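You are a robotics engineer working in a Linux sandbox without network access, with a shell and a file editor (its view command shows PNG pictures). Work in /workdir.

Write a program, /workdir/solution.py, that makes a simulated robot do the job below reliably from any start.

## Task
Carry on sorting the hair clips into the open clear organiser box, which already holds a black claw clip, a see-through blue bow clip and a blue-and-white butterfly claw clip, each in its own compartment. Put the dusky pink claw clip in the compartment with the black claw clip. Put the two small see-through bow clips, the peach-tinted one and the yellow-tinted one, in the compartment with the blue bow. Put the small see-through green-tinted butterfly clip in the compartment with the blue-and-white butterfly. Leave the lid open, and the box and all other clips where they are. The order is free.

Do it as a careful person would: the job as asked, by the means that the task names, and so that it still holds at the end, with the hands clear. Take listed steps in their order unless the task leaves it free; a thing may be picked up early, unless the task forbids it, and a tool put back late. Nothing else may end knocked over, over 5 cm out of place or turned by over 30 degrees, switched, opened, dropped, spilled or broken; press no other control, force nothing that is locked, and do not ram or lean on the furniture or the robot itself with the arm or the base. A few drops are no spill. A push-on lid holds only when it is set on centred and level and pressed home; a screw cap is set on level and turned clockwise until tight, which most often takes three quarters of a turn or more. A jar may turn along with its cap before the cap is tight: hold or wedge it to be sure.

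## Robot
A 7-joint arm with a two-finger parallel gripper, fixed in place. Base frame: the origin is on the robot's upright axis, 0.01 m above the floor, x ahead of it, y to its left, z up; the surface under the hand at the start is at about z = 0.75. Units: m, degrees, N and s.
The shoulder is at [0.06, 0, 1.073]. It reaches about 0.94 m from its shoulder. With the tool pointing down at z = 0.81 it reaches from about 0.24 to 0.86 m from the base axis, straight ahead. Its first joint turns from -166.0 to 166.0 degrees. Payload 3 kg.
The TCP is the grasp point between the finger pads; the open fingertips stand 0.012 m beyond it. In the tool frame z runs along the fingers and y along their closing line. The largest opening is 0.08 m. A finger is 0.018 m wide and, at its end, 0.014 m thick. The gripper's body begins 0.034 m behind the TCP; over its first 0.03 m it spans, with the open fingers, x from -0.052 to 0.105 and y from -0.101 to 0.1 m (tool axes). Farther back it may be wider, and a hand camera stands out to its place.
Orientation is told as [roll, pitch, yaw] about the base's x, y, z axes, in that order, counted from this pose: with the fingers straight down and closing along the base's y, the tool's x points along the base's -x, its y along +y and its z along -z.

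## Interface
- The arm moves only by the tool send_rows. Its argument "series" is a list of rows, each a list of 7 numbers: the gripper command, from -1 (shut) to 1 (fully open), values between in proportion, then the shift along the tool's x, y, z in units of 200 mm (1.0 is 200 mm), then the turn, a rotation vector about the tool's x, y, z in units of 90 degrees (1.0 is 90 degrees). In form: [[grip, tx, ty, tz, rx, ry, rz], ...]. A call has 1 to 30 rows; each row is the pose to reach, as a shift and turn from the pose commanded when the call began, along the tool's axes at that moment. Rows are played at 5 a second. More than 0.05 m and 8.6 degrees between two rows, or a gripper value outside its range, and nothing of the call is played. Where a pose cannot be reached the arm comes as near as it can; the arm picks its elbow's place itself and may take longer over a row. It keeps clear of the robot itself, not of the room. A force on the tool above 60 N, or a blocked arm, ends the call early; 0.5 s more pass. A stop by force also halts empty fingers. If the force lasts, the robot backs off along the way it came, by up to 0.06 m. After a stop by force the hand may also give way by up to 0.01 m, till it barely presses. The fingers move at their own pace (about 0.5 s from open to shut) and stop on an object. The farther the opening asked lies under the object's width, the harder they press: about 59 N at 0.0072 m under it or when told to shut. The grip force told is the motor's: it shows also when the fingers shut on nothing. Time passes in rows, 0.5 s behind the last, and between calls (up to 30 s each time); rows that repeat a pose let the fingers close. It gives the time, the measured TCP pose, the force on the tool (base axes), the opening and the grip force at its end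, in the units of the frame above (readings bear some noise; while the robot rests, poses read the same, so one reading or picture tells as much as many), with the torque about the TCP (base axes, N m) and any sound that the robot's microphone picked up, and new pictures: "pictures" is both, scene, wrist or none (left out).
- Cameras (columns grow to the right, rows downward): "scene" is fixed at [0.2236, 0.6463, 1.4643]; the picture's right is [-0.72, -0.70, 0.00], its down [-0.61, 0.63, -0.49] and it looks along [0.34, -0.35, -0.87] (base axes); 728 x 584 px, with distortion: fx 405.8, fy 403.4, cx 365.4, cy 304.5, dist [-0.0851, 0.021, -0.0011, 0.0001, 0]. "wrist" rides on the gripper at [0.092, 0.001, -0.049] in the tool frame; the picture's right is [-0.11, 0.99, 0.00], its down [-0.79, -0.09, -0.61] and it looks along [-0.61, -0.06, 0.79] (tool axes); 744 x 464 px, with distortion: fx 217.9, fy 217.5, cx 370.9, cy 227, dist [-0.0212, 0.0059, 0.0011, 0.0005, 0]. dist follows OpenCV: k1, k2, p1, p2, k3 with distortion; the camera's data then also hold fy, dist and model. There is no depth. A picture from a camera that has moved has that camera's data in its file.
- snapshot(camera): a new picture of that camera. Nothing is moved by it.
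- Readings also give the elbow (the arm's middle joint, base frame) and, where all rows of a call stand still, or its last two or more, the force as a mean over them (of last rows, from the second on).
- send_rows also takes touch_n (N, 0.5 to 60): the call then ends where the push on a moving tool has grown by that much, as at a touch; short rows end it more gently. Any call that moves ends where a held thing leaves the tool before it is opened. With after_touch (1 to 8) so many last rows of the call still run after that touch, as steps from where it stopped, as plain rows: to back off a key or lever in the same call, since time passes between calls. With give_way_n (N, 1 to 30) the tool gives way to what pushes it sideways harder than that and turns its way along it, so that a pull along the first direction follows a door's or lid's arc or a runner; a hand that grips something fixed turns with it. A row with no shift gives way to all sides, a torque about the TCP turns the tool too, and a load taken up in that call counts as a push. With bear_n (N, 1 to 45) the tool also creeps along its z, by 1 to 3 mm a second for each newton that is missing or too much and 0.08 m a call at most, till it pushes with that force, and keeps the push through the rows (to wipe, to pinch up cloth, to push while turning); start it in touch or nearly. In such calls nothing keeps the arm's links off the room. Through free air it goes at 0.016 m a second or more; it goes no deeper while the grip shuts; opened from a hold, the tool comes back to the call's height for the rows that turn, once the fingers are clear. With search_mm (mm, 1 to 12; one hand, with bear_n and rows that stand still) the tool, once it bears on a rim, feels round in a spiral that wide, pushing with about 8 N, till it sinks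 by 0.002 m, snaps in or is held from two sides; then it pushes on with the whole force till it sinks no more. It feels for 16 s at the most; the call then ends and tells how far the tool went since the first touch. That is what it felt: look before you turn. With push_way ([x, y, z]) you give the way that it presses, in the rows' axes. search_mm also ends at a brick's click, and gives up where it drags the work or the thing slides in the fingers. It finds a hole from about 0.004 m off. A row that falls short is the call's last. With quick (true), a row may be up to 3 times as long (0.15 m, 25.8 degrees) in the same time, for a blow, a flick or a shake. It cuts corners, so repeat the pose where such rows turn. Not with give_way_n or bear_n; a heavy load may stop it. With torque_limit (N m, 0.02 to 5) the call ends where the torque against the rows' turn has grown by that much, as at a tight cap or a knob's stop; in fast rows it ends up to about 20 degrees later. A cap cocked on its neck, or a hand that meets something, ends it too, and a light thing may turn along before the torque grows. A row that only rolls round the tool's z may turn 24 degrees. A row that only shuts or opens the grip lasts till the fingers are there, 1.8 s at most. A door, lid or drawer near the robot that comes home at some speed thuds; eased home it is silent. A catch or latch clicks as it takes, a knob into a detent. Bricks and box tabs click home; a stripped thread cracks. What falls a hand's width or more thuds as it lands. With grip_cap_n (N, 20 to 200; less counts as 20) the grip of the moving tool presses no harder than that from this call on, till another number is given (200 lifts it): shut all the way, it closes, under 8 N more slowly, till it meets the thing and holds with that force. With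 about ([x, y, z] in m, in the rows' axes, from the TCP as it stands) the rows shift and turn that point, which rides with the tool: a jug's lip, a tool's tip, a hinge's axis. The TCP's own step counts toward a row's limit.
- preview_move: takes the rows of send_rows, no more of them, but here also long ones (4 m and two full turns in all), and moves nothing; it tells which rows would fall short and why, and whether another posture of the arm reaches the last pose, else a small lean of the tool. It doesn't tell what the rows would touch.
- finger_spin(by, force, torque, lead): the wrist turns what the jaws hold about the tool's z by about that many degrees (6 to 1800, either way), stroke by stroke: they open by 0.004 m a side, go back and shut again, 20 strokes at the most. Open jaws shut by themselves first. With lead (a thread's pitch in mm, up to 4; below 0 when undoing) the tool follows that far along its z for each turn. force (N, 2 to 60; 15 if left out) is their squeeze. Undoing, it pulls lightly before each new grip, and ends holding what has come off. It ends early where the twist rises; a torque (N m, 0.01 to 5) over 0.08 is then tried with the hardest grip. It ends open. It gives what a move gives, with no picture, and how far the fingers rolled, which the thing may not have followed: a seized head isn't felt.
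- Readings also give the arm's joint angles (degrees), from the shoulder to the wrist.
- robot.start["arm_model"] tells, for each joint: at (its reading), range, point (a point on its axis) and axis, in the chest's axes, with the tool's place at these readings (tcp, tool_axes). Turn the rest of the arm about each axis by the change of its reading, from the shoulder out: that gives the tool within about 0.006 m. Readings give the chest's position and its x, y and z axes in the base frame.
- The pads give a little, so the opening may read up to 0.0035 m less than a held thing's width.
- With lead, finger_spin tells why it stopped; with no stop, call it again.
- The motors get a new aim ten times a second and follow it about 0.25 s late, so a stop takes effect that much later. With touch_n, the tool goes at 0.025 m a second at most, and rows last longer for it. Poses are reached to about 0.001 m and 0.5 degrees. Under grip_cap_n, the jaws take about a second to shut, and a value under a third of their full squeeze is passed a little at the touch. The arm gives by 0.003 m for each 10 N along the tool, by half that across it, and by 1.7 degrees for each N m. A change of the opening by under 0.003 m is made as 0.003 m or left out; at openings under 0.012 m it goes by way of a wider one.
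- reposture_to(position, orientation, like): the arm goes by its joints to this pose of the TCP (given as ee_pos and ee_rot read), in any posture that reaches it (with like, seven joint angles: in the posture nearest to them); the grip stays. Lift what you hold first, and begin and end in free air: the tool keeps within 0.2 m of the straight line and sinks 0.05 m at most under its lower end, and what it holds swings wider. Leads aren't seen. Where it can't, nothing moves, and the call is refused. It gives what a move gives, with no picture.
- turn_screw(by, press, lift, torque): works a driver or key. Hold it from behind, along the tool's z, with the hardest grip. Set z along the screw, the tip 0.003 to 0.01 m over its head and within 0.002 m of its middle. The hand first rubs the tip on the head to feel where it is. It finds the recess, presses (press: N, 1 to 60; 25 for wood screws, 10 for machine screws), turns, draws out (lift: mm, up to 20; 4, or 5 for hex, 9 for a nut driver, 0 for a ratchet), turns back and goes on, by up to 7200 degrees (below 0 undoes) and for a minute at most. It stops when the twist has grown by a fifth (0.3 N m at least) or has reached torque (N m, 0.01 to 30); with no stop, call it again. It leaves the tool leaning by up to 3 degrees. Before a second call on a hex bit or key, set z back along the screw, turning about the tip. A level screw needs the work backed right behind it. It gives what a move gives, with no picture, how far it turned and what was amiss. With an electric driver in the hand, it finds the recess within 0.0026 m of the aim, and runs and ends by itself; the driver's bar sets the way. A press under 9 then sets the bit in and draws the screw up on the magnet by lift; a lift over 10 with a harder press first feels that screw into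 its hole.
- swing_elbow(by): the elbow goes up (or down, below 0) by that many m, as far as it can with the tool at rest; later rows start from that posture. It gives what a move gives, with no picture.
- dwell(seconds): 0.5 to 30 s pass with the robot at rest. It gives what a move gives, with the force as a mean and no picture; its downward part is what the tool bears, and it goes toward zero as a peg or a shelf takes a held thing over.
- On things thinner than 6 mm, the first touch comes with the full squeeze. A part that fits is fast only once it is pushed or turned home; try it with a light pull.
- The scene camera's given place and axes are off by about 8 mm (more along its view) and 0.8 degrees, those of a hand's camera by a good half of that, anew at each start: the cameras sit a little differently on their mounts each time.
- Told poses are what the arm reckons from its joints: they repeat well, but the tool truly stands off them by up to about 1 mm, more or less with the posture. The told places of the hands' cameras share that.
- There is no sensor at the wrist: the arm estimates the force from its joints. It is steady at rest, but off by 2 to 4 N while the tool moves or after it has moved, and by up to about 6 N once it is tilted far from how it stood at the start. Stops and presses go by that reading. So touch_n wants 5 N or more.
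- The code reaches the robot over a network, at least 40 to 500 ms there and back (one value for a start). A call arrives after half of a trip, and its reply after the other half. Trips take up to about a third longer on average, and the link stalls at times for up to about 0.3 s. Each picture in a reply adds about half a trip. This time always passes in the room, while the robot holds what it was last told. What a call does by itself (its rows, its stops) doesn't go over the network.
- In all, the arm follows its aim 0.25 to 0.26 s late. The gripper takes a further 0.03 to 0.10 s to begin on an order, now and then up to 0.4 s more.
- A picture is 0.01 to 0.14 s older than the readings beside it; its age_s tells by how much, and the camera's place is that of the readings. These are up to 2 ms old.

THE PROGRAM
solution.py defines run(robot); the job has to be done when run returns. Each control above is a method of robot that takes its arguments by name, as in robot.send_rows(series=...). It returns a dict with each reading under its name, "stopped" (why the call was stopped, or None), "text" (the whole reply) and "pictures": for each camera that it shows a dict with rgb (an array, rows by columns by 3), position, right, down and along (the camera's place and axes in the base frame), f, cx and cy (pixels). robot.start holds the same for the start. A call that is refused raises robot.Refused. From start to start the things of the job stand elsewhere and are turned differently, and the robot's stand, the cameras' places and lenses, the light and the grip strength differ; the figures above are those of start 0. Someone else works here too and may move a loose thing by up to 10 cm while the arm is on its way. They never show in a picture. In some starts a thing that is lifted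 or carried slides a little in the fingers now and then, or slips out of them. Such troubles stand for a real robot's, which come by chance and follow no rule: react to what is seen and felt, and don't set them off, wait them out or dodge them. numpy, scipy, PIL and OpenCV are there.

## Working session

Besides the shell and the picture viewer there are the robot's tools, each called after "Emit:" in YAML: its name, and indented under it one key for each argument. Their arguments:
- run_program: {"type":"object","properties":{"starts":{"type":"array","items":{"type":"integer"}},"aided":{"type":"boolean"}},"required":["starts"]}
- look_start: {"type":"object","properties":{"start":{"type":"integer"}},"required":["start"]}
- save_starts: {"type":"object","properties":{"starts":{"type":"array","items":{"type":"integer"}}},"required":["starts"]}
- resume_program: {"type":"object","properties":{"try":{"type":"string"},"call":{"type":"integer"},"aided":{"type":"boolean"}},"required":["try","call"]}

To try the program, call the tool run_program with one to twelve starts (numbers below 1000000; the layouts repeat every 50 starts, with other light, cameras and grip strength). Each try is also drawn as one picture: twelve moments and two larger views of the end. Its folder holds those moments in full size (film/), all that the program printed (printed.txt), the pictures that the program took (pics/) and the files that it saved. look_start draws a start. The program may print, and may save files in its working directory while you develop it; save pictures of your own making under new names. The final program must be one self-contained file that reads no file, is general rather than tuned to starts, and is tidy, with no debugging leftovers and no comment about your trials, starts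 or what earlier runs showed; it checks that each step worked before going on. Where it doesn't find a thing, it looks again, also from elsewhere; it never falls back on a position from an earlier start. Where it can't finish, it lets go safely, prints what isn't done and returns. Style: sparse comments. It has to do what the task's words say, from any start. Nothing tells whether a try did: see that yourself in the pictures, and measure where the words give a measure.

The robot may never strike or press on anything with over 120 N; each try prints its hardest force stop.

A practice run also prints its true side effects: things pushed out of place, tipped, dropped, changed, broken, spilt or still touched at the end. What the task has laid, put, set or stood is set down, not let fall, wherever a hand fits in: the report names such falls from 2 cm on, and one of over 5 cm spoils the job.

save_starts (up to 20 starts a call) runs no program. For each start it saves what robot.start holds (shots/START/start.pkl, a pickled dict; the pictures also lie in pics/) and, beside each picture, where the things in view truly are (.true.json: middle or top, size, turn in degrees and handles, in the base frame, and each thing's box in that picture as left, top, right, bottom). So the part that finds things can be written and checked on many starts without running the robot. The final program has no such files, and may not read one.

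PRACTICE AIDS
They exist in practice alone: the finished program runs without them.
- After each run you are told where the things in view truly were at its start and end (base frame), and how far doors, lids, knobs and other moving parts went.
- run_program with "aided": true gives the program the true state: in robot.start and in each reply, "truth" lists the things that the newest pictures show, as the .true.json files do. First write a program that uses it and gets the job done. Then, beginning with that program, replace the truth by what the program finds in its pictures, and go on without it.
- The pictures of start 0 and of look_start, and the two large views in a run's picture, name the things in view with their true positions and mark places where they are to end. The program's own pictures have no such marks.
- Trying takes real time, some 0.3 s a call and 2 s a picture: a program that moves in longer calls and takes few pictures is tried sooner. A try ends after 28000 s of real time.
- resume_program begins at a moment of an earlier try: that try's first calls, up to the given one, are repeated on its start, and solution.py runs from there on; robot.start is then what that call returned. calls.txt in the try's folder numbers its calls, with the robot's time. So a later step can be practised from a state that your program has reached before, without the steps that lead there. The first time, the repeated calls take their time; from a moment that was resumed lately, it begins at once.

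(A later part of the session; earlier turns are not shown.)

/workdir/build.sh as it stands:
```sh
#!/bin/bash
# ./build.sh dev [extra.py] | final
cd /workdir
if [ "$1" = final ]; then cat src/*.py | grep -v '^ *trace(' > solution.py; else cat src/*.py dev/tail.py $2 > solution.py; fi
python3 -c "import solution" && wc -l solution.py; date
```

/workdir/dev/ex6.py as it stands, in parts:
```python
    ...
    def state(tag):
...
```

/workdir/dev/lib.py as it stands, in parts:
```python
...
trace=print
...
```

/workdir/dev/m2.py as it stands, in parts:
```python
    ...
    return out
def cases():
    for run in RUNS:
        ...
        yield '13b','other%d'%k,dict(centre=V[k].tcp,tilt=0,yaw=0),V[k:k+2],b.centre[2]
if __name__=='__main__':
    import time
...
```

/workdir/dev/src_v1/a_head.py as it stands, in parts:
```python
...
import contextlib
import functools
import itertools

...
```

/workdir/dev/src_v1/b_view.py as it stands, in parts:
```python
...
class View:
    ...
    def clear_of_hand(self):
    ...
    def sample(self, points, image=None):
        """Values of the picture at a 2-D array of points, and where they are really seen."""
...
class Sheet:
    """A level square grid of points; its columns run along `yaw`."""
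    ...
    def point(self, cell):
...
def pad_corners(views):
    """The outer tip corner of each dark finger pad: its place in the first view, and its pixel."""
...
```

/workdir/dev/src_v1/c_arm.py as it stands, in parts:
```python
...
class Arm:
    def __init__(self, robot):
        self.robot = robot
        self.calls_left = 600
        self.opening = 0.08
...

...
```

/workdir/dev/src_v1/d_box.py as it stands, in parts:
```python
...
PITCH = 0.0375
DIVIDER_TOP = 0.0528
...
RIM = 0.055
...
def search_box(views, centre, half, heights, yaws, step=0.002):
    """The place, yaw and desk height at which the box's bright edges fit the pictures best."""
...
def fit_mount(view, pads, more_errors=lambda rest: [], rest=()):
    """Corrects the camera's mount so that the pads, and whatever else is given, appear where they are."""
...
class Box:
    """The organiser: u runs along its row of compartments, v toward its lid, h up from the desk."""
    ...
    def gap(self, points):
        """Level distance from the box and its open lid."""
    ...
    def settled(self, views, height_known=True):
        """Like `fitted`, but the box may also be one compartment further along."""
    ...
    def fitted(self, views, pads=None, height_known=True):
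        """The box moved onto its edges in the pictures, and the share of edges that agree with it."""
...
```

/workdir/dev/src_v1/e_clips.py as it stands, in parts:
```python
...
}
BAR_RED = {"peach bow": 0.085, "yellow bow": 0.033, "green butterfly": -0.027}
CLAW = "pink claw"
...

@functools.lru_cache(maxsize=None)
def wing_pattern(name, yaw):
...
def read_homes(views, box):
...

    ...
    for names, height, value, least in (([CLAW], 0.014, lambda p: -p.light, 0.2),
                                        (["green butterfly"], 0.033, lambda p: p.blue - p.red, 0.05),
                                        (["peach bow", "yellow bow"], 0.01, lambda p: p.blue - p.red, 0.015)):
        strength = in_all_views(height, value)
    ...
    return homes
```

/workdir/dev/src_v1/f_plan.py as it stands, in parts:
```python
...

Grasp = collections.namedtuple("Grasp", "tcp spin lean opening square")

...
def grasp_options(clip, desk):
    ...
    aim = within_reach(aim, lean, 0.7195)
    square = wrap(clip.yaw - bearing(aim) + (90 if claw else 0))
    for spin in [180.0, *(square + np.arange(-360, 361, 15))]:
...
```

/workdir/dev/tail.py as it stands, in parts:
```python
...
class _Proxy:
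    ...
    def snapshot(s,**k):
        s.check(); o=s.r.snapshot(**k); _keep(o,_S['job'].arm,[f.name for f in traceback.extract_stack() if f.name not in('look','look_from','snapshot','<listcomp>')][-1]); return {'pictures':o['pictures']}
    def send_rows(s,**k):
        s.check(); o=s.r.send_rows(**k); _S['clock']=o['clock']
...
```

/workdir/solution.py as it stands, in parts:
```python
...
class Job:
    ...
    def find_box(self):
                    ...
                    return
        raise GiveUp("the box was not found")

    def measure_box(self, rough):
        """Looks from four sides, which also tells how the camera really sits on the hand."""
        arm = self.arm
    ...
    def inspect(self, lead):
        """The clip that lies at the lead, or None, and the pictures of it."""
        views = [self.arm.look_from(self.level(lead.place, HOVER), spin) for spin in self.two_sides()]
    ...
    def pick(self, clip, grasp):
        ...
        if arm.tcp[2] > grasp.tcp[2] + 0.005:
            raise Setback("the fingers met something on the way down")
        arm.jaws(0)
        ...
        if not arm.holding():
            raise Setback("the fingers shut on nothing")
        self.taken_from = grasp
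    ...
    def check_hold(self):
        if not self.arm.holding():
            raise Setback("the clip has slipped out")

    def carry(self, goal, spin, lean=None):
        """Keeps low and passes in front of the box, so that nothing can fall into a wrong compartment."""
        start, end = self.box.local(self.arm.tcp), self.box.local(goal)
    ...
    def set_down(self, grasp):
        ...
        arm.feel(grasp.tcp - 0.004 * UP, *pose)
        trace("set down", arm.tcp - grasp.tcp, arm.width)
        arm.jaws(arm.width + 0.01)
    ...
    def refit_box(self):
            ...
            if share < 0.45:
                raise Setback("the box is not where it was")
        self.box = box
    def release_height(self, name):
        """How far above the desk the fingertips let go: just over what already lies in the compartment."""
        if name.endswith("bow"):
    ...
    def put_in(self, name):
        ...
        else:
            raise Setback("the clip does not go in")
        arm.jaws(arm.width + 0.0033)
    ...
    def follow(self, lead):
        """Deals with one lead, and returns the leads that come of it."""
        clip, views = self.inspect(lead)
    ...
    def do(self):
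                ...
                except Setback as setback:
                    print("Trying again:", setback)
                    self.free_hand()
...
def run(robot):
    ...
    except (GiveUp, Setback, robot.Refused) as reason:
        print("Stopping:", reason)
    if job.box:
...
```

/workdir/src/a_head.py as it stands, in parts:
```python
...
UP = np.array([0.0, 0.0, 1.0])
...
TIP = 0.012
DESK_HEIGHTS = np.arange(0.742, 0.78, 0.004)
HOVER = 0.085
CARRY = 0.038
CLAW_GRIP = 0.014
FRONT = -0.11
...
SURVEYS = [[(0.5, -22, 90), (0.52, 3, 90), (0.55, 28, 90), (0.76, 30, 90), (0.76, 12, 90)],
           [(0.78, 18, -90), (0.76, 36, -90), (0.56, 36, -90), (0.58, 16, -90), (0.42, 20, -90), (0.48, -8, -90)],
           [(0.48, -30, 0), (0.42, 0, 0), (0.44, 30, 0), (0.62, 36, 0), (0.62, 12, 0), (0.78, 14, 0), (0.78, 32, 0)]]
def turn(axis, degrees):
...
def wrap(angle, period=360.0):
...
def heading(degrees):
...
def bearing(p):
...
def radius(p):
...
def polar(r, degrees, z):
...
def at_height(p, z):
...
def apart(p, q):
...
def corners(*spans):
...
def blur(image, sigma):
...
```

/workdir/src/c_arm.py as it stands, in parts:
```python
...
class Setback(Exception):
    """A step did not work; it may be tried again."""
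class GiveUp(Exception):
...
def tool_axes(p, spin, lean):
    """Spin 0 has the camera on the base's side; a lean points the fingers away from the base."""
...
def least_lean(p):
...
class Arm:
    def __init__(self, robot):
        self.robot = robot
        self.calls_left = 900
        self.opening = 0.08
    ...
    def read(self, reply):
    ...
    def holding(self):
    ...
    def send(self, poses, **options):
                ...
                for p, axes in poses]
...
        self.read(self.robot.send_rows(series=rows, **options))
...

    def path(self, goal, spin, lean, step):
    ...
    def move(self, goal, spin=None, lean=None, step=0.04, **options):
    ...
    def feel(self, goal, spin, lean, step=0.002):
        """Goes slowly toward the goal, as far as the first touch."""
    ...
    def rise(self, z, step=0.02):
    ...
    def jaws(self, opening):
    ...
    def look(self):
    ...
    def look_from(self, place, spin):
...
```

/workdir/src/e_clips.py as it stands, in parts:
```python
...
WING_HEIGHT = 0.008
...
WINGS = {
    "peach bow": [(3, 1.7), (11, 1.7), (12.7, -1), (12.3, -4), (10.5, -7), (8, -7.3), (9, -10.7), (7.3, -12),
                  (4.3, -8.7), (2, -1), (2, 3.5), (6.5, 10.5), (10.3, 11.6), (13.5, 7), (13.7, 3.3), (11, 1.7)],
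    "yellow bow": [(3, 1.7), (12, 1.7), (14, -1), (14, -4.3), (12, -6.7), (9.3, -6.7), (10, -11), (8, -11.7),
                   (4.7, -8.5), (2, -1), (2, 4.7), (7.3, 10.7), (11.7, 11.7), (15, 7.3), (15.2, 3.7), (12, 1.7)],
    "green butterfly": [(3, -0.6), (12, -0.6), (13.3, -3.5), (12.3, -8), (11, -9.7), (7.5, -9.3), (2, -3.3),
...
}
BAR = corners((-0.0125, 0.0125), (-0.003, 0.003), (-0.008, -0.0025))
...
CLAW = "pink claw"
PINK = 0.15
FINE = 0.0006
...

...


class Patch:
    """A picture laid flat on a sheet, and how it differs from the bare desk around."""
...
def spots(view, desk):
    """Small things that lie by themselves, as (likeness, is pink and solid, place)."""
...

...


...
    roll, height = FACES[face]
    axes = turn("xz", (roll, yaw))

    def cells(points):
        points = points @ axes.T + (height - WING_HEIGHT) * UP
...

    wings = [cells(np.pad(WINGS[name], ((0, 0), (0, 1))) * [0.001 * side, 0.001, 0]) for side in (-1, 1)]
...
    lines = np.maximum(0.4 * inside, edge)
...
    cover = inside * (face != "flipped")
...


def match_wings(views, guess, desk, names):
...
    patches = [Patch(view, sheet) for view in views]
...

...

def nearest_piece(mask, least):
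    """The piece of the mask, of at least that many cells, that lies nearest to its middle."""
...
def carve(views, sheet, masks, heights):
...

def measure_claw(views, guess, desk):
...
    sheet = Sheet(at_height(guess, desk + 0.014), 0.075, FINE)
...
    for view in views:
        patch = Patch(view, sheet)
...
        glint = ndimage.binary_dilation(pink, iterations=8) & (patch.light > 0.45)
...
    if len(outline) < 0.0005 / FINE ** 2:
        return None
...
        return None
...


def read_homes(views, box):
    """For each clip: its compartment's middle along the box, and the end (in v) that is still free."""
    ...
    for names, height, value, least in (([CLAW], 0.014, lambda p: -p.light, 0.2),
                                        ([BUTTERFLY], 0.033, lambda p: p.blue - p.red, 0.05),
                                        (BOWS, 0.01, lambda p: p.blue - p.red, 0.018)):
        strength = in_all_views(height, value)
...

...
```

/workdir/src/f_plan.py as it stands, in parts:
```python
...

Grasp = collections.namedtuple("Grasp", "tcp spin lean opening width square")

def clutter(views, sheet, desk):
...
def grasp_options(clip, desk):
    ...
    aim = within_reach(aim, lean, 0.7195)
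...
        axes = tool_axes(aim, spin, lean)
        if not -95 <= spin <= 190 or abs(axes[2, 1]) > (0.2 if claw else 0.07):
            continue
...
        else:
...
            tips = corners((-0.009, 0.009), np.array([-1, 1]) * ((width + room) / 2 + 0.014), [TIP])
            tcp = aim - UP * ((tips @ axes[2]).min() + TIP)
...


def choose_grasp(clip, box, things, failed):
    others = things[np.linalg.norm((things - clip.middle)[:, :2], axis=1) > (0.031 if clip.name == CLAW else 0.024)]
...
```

```bash
cd /workdir && cp -r src dev/src_v1 && python3 - <<'E'
s=open('src/e_clips.py').read()
a=s.index('BAR_RED = '); b=s.index('class Patch')
s=s[:a]+'''BAR = corners((-0.0125, 0.0125), (-0.003, 0.003), (-0.008, -0.0025))
# The bar's tint against the desk (redness, blueness): bare, and through a wing.
TINTS = {"peach bow": [(0.165, -0.145), (0.076, -0.03)],
         "yellow bow": [(0.088, -0.8), (0.024, -0.05)],
         "green butterfly": [(-0.072, -0.2), (-0.026, -0.06)]}
PASS_MARKS = {"peach bow": 0.47, "yellow bow": 0.39, "green butterfly": 0.4}
# How a clip can rest: its roll about the bar, and the height of its knot.
FACES = {"upright": (0, WING_HEIGHT), "tilted": (-43, 0.0085), "flipped": (176, 0.002)}
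BOWS = ("peach bow", "yellow bow")
BUTTERFLY = "green butterfly"
CLAW = "pink claw"
PINK = 0.15
FINE = 0.0006
HALF_PATTERN = 36

Clip = collections.namedtuple("Clip", "name middle yaw length breadth flat")


'''+s[b:]
a=s.index('@functools.lru_cache'); b=s.index('def nearest_piece')
s=s[:a]+'''def soften(tint):
    tint = tint * np.float32([2.5, 1])
    return tint / np.sqrt((tint ** 2).sum(-1, keepdims=True) + 0.09)


def clip_patterns(name, face, yaw, sight):
    """Edge lines, tint and see-through area of a clip, as a camera in that direction sees them on a sheet."""
    roll, height = FACES[face]
    axes = turn("xz", (roll, yaw))

    def cells(points):
        points = points @ axes.T + (height - WING_HEIGHT) * UP
        return np.int32(np.round(16 * (HALF_PATTERN + (points - points[:, 2:] * sight / sight[2])[:, :2] / FINE)))

    wings = [cells(np.pad(WINGS[name], ((0, 0), (0, 1))) * [0.001 * side, 0.001, 0]) for side in (-1, 1)]
    layers = np.zeros((3, 2 * HALF_PATTERN + 1, 2 * HALF_PATTERN + 1), np.uint8)
    cv2.fillPoly(layers[0], wings, 255, cv2.LINE_AA, 4)
    cv2.polylines(layers[1], wings, False, 255, 2, cv2.LINE_AA, 4)
    cv2.fillConvexPoly(layers[2], cv2.convexHull(cells(BAR)), 255, cv2.LINE_AA, 4)
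    inside, edge, bar = np.float32(layers) / 255
    lines = np.maximum(0.4 * inside, edge)
    lines = (blur(lines, 0.8) - blur(lines, 2.5)) * (1 - cv2.dilate(bar, None) * (face == "flipped"))
    cover = inside * (face != "flipped")
    tint = blur(np.dstack([bar * (1 - cover), bar * cover]), 2.2) @ np.float32(TINTS[name])
    return lines, soften(tint), inside * (1 - cv2.dilate(bar, None, iterations=3))


def match_wings(views, guess, desk, names):
    """The see-through clip near the guess whose edge lines and tinted bar fit best, or None."""
    sheet = Sheet(at_height(guess, desk + WING_HEIGHT), 0.052, FINE)
    sights = [view.pose()[0] - sheet.centre for view in views]
    patches = [Patch(view, sheet) for view in views]
    lines = np.dstack([np.tanh(p.lines / 0.04) * p.seen for p in patches])
    tint = np.dstack([soften(np.dstack([p.red * p.seen, p.blue * p.seen])) for p in patches])
    opaque = np.dstack([np.float32(np.abs(p.light + 0.07) > 0.3) for p in patches])
    disc = np.float32(np.hypot(*np.indices((2 * HALF_PATTERN + 1,) * 2) - HALF_PATTERN) < 0.018 / FINE)
    line_power, tint_power = (cv2.matchTemplate((m ** 2).sum(-1), disc, cv2.TM_CCORR) + 20 for m in (lines, tint))

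    def fit(name, face, yaw):
        patterns = [np.dstack(layers) for layers in zip(*(clip_patterns(name, face, yaw, s) for s in sights))]
        sums = [cv2.matchTemplate(m, p, cv2.TM_CCORR) for m, p in zip((lines, tint, opaque), patterns)]
        marks = (sums[0] / np.sqrt(line_power * (patterns[0] ** 2).sum())
                 + 0.8 * sums[1] / (tint_power + (patterns[1] ** 2).sum()) - 0.3 * sums[2] / (patterns[2].sum() + 1))
        _, mark, _, cell = cv2.minMaxLoc(marks)
        return mark, name, face, yaw, cell

    fits = []
    for name, face in itertools.product(WINGS, FACES):
        rough = max(fit(name, face, yaw) for yaw in range(0, 360, 12))[3]
        fits.append(max(fit(name, face, rough + more) for more in range(-6, 7, 3)))
    trace("match", guess, [(f[0], f[1][:3], f[2][:2]) for f in sorted(fits)[:-4:-1]])
    for mark, name, face, yaw, cell in sorted(fits, reverse=True):
        outdone = any(other[0] > mark and apart(other[4], cell) * FINE < 0.012 for other in fits)
        if name in names and mark > PASS_MARKS[name] and not outdone:
            x, y = 0.001 * np.transpose(WINGS[name])
            middle = sheet.point(np.add(cell, HALF_PATTERN))
            return Clip(name, middle, yaw, 2 * x.max() + 0.001, np.ptp(y), face != "tilted")
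    return None


'''+s[b:]
a=s.index('def measure_claw'); b=s.index('def read_homes')
s=s[:a]+'''def measure_claw(views, guess, desk):
    """The dusky pink claw clip near the guess, or None. Its breadth is taken where it is narrowest."""
    sheet = Sheet(at_height(guess, desk + 0.014), 0.075, FINE)
    masks, shades = [], []
    for view in views:
        patch = Patch(view, sheet)
        pink = ndimage.binary_opening((patch.red > PINK) & patch.seen, iterations=2)
        glint = ndimage.binary_dilation(pink, iterations=8) & (patch.light > 0.45)
        masks.append(nearest_piece(pink | glint, 0.0005 / FINE ** 2))
        shades.append(patch.light[masks[-1]])
    depth = carve(views, sheet, masks, desk + np.arange(0.002, 0.036, 0.002))
    outline = sheet.point(np.argwhere(depth >= 3)[:, ::-1])
    if len(outline) < 0.0005 / FINE ** 2:
        return None
    yaws = np.arange(0, 180, 2)
    breadths = np.array([np.ptp(outline @ heading(yaw + 90)) for yaw in yaws])
    yaw = yaws[ndimage.gaussian_filter1d(breadths, 3, mode="wrap").argmin()]
    local = outline @ turn("z", yaw)
    length, breadth, _ = np.ptp(local, axis=0)
    trace("claw", yaw, length, breadth, depth.max(), np.median(np.concatenate(shades)))
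    if breadth < 0.025 or length > 0.05 or np.median(np.concatenate(shades)) > -0.1:
        return None
    return Clip(CLAW, turn("z", yaw) @ (local.min(0) + local.max(0)) / 2, yaw, length, breadth, False)


'''+s[b:]
s=s.replace('''(["green butterfly"], 0.033,''','''([BUTTERFLY], 0.033,''').replace('''(["peach bow", "yellow bow"], 0.01, lambda p: p.blue - p.red, 0.015)''','''(BOWS, 0.01, lambda p: p.blue - p.red, 0.018)''')
s+='''

def floor_change(before, after, box, middle, end):
    """How much the free end of a compartment has changed, as a multiple of the change in the others."""
    sheet = Sheet(box.point([0, 0, 0.008]), 0.12, 0.001, box.yaw)
    (old, seen), (new, still_seen) = (view.sample(sheet.points()) for view in (before, after))
    change = (np.log(new + 8) - np.log(old + 8)) * (seen & still_seen)[..., None]
    change = blur(((blur(change, 1.2) - blur(change, 6)) ** 2).sum(-1), 4)
    u, v, _ = np.moveaxis(box.local(sheet.points()), -1, 0)
    free_end = np.abs(v - 0.016 * end) < 0.024
    most = [change[free_end & (np.abs(u - place) < 0.008)].max() for place in middle + PITCH * np.array([0, -1, 1])]
    trace("change", np.sqrt(most))
    return np.sqrt(most[0] / (max(most[1:]) + 1e-6))
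'''
open('src/e_clips.py','w').write(s)

s=open('src/a_head.py').read().replace('import functools\n','')
open('src/a_head.py','w').write(s)

s=open('src/c_arm.py').read()
s=s.replace('''        self.read(self.robot.send_rows(series=rows, **options))
''','''        width = self.width
        self.read(self.robot.send_rows(series=rows, **options))
        if self.stopped and self.opening == 0 and abs(self.width - width) > 0.0005:
            self.width = self.robot.dwell(seconds=1.0)["width"]
''').replace('calls_left = 600','calls_left = 900')
open('src/c_arm.py','w').write(s)

s=open('src/f_plan.py').read()
s=s.replace('"tcp spin lean opening square"','"tcp spin lean opening width square"')
a=s.index('    square = wrap(clip.yaw'); b=s.index('def choose_grasp')
s=s[:a]+'''    across = wrap(clip.yaw - bearing(aim))
    for spin in [180.0, *(across + np.arange(-360, 361, 15))]:
        axes = tool_axes(aim, spin, lean)
        if not -95 <= spin <= 190 or abs(axes[2, 1]) > (0.2 if claw else 0.07):
            continue
        askew = abs(wrap(spin - across, 180))
        if askew < 1 and clip.flat:
            width, price = clip.breadth, 0
        elif askew > 89:
            width, price = clip.length, 35 * clip.flat
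        else:
            width, price = clip.length + 0.004, 60
        square = price < 60 and lean < 12
        price += 300 * abs(axes[2, 1]) + (0 if square else 50)
        for room, more in ((0.014, 0), (0.006, 20)):
            tips = corners((-0.009, 0.009), np.array([-1, 1]) * ((width + room) / 2 + 0.014), [TIP])
            tcp = aim - UP * ((tips @ axes[2]).min() + TIP)
            yield price + more, Grasp(tcp, spin, lean, width + room, width, square)


'''+s[b:]
open('src/f_plan.py','w').write(s)
E
cat > src/g_job.py <<'E'

# ---------------------------------------------------------------- the job

Lead = collections.namedtuple("Lead", "place names trust")
LAST_RESORT, POSSIBLE, LIKELY = range(3)


class Job:
    def __init__(self, robot):
        self.arm = Arm(robot)
        self.left = [*BOWS, BUTTERFLY, CLAW]
        self.box = self.homes = self.taken_from = None
        self.box_untouched = True
        self.failed_grasps = []

    def level(self, place, height):
        return at_height(place, self.box.centre[2] + height)

    def find_box(self):
        first = bearing(self.arm.tcp)
        for distance, swings, least in ((0.62, (0, -35, 35, 70, -70), 0.55),
                                        (0.56, (-87, -52, -17, 17, 52, 87), 0.45),
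                                        (0.68, (105, 75, 50, 25, 0, -25, -50, -75, -105), 0.45)):
            for swing in swings:
                way = np.clip(first + swing, -150, 150)
                view = self.arm.look_from(polar(distance, way, 1.0), 0)
                centre, yaw = search_box([view], polar(distance + 0.1, way, 0), 0.4, DESK_HEIGHTS[2:7:2],
                                         way - 90 + np.arange(-54, 55, 3))
                box, share = Box(centre, yaw).settled([view], height_known=False)
                trace("sweep", swing, box.centre, box.yaw, share)
                if share > least and self.measure_box(box):
                    return
        raise GiveUp("the box was not found")

    def measure_box(self, rough):
        """Looks from four sides, which also tells how the camera really sits on the hand."""
        arm = self.arm
        above = at_height(rough.centre, DESK_HEIGHTS.mean() + 0.14)
        views = [arm.look_from(above - 0.03 * tool_axes(above, spin, 0)[:, 0], spin) for spin in (-90, 0, 90, 180)]
        for _ in range(2):
            pads = pad_corners(views)
            fit_mount(views[0], pads)
        for view in views:
            view.clear = view.clear_of_hand()
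        box = Box(*search_box(views, rough.centre, 0.2, DESK_HEIGHTS, rough.yaw + np.arange(-3, 4, 1.5)))
        box, share = box.fitted(views, pads)[0].settled(views)[0].fitted(views, pads)
        homes = read_homes(views, box)
        trace("box", box.centre, box.yaw, share, arm.mount)
        if share < 0.55 or not homes:
            arm.mount[:] = 0
            return False
        self.box, self.homes = box, homes
        return True

    def two_views(self, place, height, back=0.0):
        """Pictures from opposite sides, with the hand drawn back toward the camera's side by so much."""
        return [self.arm.look_from(self.level(place, height) + back * tool_axes(place, spin, 0)[:, 0], spin)
                for spin in ((90, -90) if self.arm.spin > 0 else (-90, 90))]

    def may_lie_at(self, place):
        on_desk = self.box.gap(place) > 0.004 and self.box.local(place)[1] < 0.18
        return on_desk and 0.27 < radius(place) < 0.94 and apart(place, self.box.centre) < 0.62

    def leads_in(self, views):
        leads = []
        for likeness, solid, place in sorted((spot for view in views for spot in spots(view, self.box.centre[2])),
                                             key=lambda spot: 2 * max(apart(spot[2], self.box.centre), 0.42) - spot[0]):
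            if likeness > 0.25 and self.may_lie_at(place) and all(apart(place, lead.place) > 0.022 for lead in leads):
                leads.append(Lead(place, [CLAW] if solid else list(WINGS), LIKELY if likeness > 0.5 else POSSIBLE))
                trace("lead", likeness, solid, place)
        return leads

    def survey(self, stations):
        way = bearing(self.box.centre)
        return self.leads_in([self.arm.look_from(self.level(polar(distance, way + swing, 0), 0.19), spin)
                              for distance, swing, spin in stations])

    def look_around(self, lead):
        """Leads for a clip that is no longer where it was: lone things nearby, then all other clutter there."""
        views = self.two_views(lead.place, 0.17, 0.03)
        leads = [new._replace(trust=POSSIBLE) for new in self.leads_in(views) if apart(new.place, lead.place) < 0.2]
        sheet = Sheet(self.level(lead.place, WING_HEIGHT), 0.2, 0.002)
        crowded = ndimage.uniform_filter(np.float32(clutter(views, sheet, self.box.centre[2])), 25) > 0.08
        places = sorted(sheet.points()[::25, ::25][crowded[::25, ::25]], key=lambda place: apart(place, lead.place))
        return leads + [Lead(place, lead.names, LAST_RESORT) for place in places
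                        if apart(place, lead.place) < 0.16 and self.may_lie_at(place) and len(lead.names) == 1]

    def inspect(self, lead):
        """The clip that lies at the lead, or None, and the pictures of it."""
        views, desk = self.two_views(lead.place, HOVER), self.box.centre[2]
        if CLAW not in lead.names:
            return match_wings(views, lead.place, desk, self.left), views
        clip = measure_claw(views, lead.place, desk)
        if clip:
            clip = measure_claw(views + self.two_views(clip.middle, HOVER + 0.01, -0.07), clip.middle, desk)
        return clip, views

    def pick(self, clip, grasp):
        arm, pose = self.arm, (grasp.spin, grasp.lean)
        leeway = (0.004 if clip.name == CLAW else 0.0025) + 0.0015 * len(self.failed_grasps)
        self.failed_grasps.append(grasp)
        arm.opening = grasp.opening
        arm.move(self.level(grasp.tcp, HOVER), *pose)
        arm.move(grasp.tcp + 0.026 * UP, *pose, step=0.015)
        if clip.name == CLAW:
            arm.feel(grasp.tcp, *pose)
        else:
            arm.feel(grasp.tcp - 0.006 * UP, *pose)
            arm.rise(arm.tcp[2] + 0.0007)
        trace("down", clip.name, arm.tcp - grasp.tcp)
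        if arm.tcp[2] > grasp.tcp[2] + 0.002 + leeway:
            raise Setback("the fingers met something on the way down")
        arm.jaws(0)
        trace("shut", clip.name, arm.width, grasp.width, peek=clip.name)
        if not arm.holding():
            raise Setback("the fingers shut on nothing")
        if grasp.square and abs(arm.width - grasp.width) > leeway:
            arm.jaws(grasp.opening)
            raise Setback("the clip does not sit square in the fingers")
        self.taken_from = grasp._replace(tcp=arm.tcp)
        arm.rise(grasp.tcp[2] + CARRY, step=0.01)
        self.check_hold()

    def check_hold(self):
        if not self.arm.holding():
            raise Setback("the clip has slipped out")

    def carry(self, goal, spin, lean=None):
        """Keeps low and passes in front of the box, so that nothing can fall into a wrong compartment."""
        start, end = self.box.local(self.arm.tcp), self.box.local(goal)
        if start[1] > FRONT + 0.005:
            self.arm.move(self.box.point([start[0] * 1.1, FRONT, start[2]]), step=0.03)
        if end[1] > FRONT + 0.005:
            self.arm.move(self.box.point([end[0] * 1.1, FRONT, end[2]]), spin, step=0.03)
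        self.arm.move(goal, spin, lean, step=0.03)
        self.check_hold()

    def set_down(self, place, lean):
        """A clip that was taken up with another lean hangs lower at one end, so it is let go higher."""
        arm, grasp = self.arm, self.taken_from
        dip = 0.024 * np.sin(np.radians(abs(grasp.lean - lean)))
        arm.feel(at_height(place, grasp.tcp[2] + 0.001 + dip), grasp.spin, lean)
        trace("set down", arm.tcp - grasp.tcp, arm.width, arm.stopped)
        arm.jaws(arm.width + 0.01)
        arm.rise(self.box.centre[2] + HOVER)
        arm.opening = 0.08

    def shift(self, place):
        grasp = self.taken_from
        lean = min(grasp.lean, 25)
        self.arm.move(at_height(place, self.arm.tcp[2]), grasp.spin, lean, step=0.015)
        self.set_down(place, lean)

    def refit_box(self, view):
        box, share = self.box.fitted([view])
        trace("refit", self.box.local(box.centre), box.yaw - self.box.yaw, share)
        if share < 0.4:
            views = [self.arm.look_from(self.box.point([0, FRONT / 2, 0.16]), spin) for spin in (0, 90)]
            found = search_box(views, box.centre, 0.25, box.centre[2:], box.yaw + np.arange(-30, 31, 1.5))
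            box, share = Box(*found).settled(views)
            if share < 0.45:
                raise Setback("the box is not where it was")
        self.box = box

    def release_height(self, name):
        """How far above the desk the fingertips let go: just over what already lies in the compartment."""
        if name in BOWS:
            return 0.02 if self.box_untouched else 0.029
        return 0.034 if name == CLAW else 0.038

    def spin_at(self, middle):
        return 90 + wrap(self.box.yaw - bearing(self.box.point([middle, 0, 0])) - 90, 180)

    def put_in(self, name):
        arm, (middle, end), height = self.arm, self.homes[name], self.release_height(name)
        grip = TIP + (CLAW_GRIP if name == CLAW else 0.0)
        over = RIM + grip + 0.008
        lean = least_lean(self.box.point([middle, 0, height + TIP]))
        along = end * min(release_offset(arm.width, height, lean), 0.013)
        self.carry(self.box.point([middle, FRONT, grip + CARRY]), self.spin_at(middle))
        arm.rise(self.box.centre[2] + over)
        self.box_untouched = False
        arm.move(self.box.point([middle, along, over]), self.spin_at(middle), lean, step=0.03)
        before = arm.look()
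        self.refit_box(before)
        for aside in (0.0, 0.003, -0.003, 0.006, -0.006):
            arm.move(self.box.point([middle + aside, along, over]), self.spin_at(middle), lean, step=0.01)
            self.check_hold()
            arm.feel(self.box.point([middle + aside, along, height + TIP]), self.spin_at(middle), lean)
            trace("lowered", name, self.box.local(arm.tcp) - [middle, 0, TIP], arm.width, arm.stopped, peek=name)
            depth = DIVIDER_TOP + grip - self.box.local(arm.tcp)[2]
            if depth > (0.02 if name == CLAW else 0.01) or not arm.holding():
                break
            arm.rise(self.box.centre[2] + over)
        else:
            raise Setback("the clip does not go in")
        arm.jaws(arm.width + 0.0033)
        arm.rise(self.box.centre[2] + over, step=0.01)
        arrived = floor_change(before, arm.look(), self.box, middle, end) > 1.0
        trace("placed", name, arrived, peek=name)
        self.free_hand()
        if not arrived:
            raise Setback("the clip does not show in its compartment")

    def fetch(self, clip, views):
        """Puts the clip away or, where the hand can't take it squarely, on a better place: a new lead."""
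        sheet = Sheet(self.level(clip.middle, WING_HEIGHT), 0.2, 0.002)
        taken = clutter(views, sheet, self.box.centre[2])
        grasp = choose_grasp(clip, self.box, sheet.points()[taken], self.failed_grasps)
        self.pick(clip, grasp)
        if not grasp.square:
            place = open_place(clip.middle, self.box, sheet, taken)
            self.shift(place)
            return [Lead(place, [clip.name], LIKELY)]
        self.put_in(clip.name)
        self.left.remove(clip.name)
        self.failed_grasps.clear()
        return []

    def follow(self, lead):
        """Deals with one lead, and returns the leads that come of it."""
        try:
            clip, views = self.inspect(lead)
            if clip is None:
                return self.look_around(lead) if lead.trust == LIKELY else []
            known, lead = lead.names == [clip.name], Lead(clip.middle, [clip.name], LIKELY)
            if clip.name == BUTTERFLY and self.box_untouched and not known:
                return [lead]
            return self.fetch(clip, views)
        except Setback as setback:
            print("Trying again:", setback)
            trace("SETBACK", setback, self.box.local(self.arm.tcp))
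            self.free_hand()
            return [lead._replace(place=self.arm.tcp)]

    def free_hand(self):
        """Puts back what is still held, and lifts the hand clear."""
        arm, grasp = self.arm, self.taken_from
        with contextlib.suppress(Setback):
            if arm.holding():
                arm.rise(self.box.centre[2] + HOVER + 0.005)
                self.carry(grasp.tcp + CARRY * UP, grasp.spin, grasp.lean)
                self.set_down(grasp.tcp, grasp.lean)
        with contextlib.suppress(Setback):
            arm.rise(self.box.centre[2] + HOVER)
        arm.opening = 0.08

    def urgency(self, lead):
        """A bow goes in first, while the hand can reach deepest into its compartment."""
        return lead.trust == LAST_RESORT, min(self.left.index(name) for name in lead.names if name in self.left)

    def do(self):
        self.find_box()
        for stations in SURVEYS:
            leads = self.survey(stations)
            for _ in range(60):
                leads = sorted((lead for lead in leads if set(lead.names) & set(self.left)), key=self.urgency)
                if not leads:
                    break
                leads = self.follow(leads[0]) + leads[1:]
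            if not self.left:
                return


def run(robot):
    job = Job(robot)
    try:
        job.do()
    except (GiveUp, Setback, robot.Refused) as reason:
        print("Stopping:", reason)
    if job.box:
        with contextlib.suppress(GiveUp, Setback, robot.Refused):
            job.free_hand()
            job.arm.rise(job.box.centre[2] + 0.2)
    for name in job.left:
        print(f"Not done: the {name} clip was not seen to end in its compartment.")
E
cd dev && cat > t25.py <<'E'
from lib import *
import lib,time
cv2.setNumThreads(1)
src=open('m2.py').read(); exec(src[src.index('def cases'):src.index("if __name__")])
C=list(cases())
def job(i):
    run,n,t,vs,z=C[i]; out=[]; lib.trace=lambda *a:out.append(a)
    c=match_wings(vs,np.array(t['centre']),z,WINGS); m=[(round(a,2),b,c_) for a,b,c_ in out[0][2]]; s=''
    if n in WINGS:
        if c is None or c.name!=n or apart(c.middle,t['centre'])>.003 or abs(wrap(c.yaw-t['yaw'],180))>6 or c.flat==(10<t['tilt']<100): s=f'{run} {n} {t["tilt"]} {m} {c and (c.name,round(apart(c.middle,t["centre"])*1e3),wrap(c.yaw-t["yaw"]))}'
    elif c: s=f'FALSE {run} {n} {m}'
    if n not in WINGS:
        c=measure_claw(vs,np.array(t['centre']),z)
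        if (c is not None)!=(n==CLAW) or len(out)>1 and n!=CLAW: s+=f' CLAW {run} {n} {c is not None} {np.round(out[-1][1:],3)}'
    return s
t0=time.time(); job(0); print(time.time()-t0)
from multiprocessing import Pool
for s in Pool(2).map(job,range(len(C))):
    if s: print(s)
E
timeout 570 python3 t25.py
```

```text
2.98195481300354
 CLAW 13 silver bow False [ 1.34e+02  5.00e-02  2.10e-02  1.70e+01 -3.93e-01]
 CLAW 19 silver bow False [ 4.00e+01  4.80e-02  1.90e-02  1.00e+01 -4.27e-01]
 CLAW 19 lilac flower False [ 4.00e+01  5.80e-02  2.00e-02  1.00e+01 -6.39e-01]
 CLAW 0 silver bow False [ 3.00e+01  4.20e-02  2.00e-02  1.00e+01 -3.26e-01]
 CLAW 0 lilac flower False [ 2.60e+01  5.10e-02  2.00e-02  1.00e+01 -3.42e-01]
12 green butterfly 0 [(0.4, 'gre', 'up'), (0.29, 'gre', 'fl'), (0.23, 'pea', 'fl')] None
 CLAW 12 silver bow False [ 2.40e+01  5.80e-02  2.00e-02  9.00e+00 -2.58e-01]
 CLAW 15 clear shell True [ 7.20e+01  3.70e-02  3.30e-02  1.60e+01 -4.18e-01]
 CLAW 15 silver bow False [ 1.12e+02  5.40e-02  2.00e-02  1.00e+01 -3.46e-01]
 CLAW 15 lilac flower False [ 1.04e+02  5.00e-02  1.80e-02  9.00e+00 -1.52e-01]
 CLAW 18 silver bow False [ 5.20e+01  4.90e-02  1.90e-02  1.10e+01 -2.85e-01]
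 CLAW 18 lilac flower False [ 5.2e+01  4.9e-02  2.0e-02  1.0e+01 -5.5e-02]
 CLAW 21 silver bow False [ 1.00e+02  4.70e-02  1.80e-02  9.00e+00 -2.37e-01]
 CLAW 21 lilac flower False [ 1.08e+02  6.00e-02  2.00e-02  1.00e+01 -4.52e-01]
 CLAW 22 clear shell True [ 1.76e+02  3.50e-02  2.60e-02  1.30e+01 -3.83e-01]
 CLAW 22 lilac flower False [ 1.32e+02  6.10e-02  2.00e-02  1.10e+01 -3.52e-01]
 CLAW 25 silver bow False [ 3.60e+01  4.60e-02  2.00e-02  9.00e+00 -4.37e-01]
 CLAW 26 clear shell True [ 6.80e+01  3.90e-02  3.70e-02  1.70e+01 -5.49e-01]
 CLAW 26 lilac flower False [ 2.8e+01  4.4e-02  1.9e-02  1.1e+01 -2.0e-01]
 CLAW 28 pink bear False [ 1.54e+02  5.30e-02  1.90e-02  1.00e+01 -2.00e-01]
 CLAW 28 lilac flower False [ 1.54e+02  5.00e-02  1.90e-02  1.00e+01 -2.77e-01]
 CLAW 4 clear shell True [ 0.     0.039  0.028 16.    -0.434]
 CLAW 4 lilac flower False [ 1.5e+02  4.8e-02  2.0e-02  1.2e+01 -2.5e-01]
 CLAW 7 lilac flower False [ 1.44e+02  4.80e-02  1.90e-02  1.20e+01 -2.06e-01]
60 yellow bow 171 [(0.54, 'pea', 'fl'), (0.49, 'yel', 'fl'), (0.46, 'pea', 'up')] ('peach bow', 34, 41.0)
13b yellow bow 164 [(0.45, 'yel', 'fl'), (0.36, 'yel', 'ti'), (0.36, 'pea', 'fl')] ('yellow bow', 4, 0.0)
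```

```bash
cd /workdir && python3 - <<'E'
s=open('dev/tail.py').read()
s=s.replace("    def send_rows(s,**k):","    def dwell(s,**k): return s.r.dwell(**k)\n    def send_rows(s,**k):").replace("'look_from','snapshot'","'look_from','two_views','snapshot'").replace('+1500','+2400')
open('dev/tail.py','w').write(s)
E
cat > dev/s.sh <<'E'
#!/bin/bash
# brief view of runs: dev/s.sh 015 [regex]
for d in /workdir/runs/$1*; do echo "== $(basename $d)"; grep -E "${2:-SETBACK|shut|set down|change|placed|claw [0-9]}" $d/state.txt | sed -E 's/ (bow|butterfly)//; s/ \| clear [^|]*//; s/; the commanded.*one//' | cut -c1-150; done
E
chmod +x dev/s.sh; ./build.sh dev
```

```text
1058 solution.py
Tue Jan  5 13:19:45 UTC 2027
```

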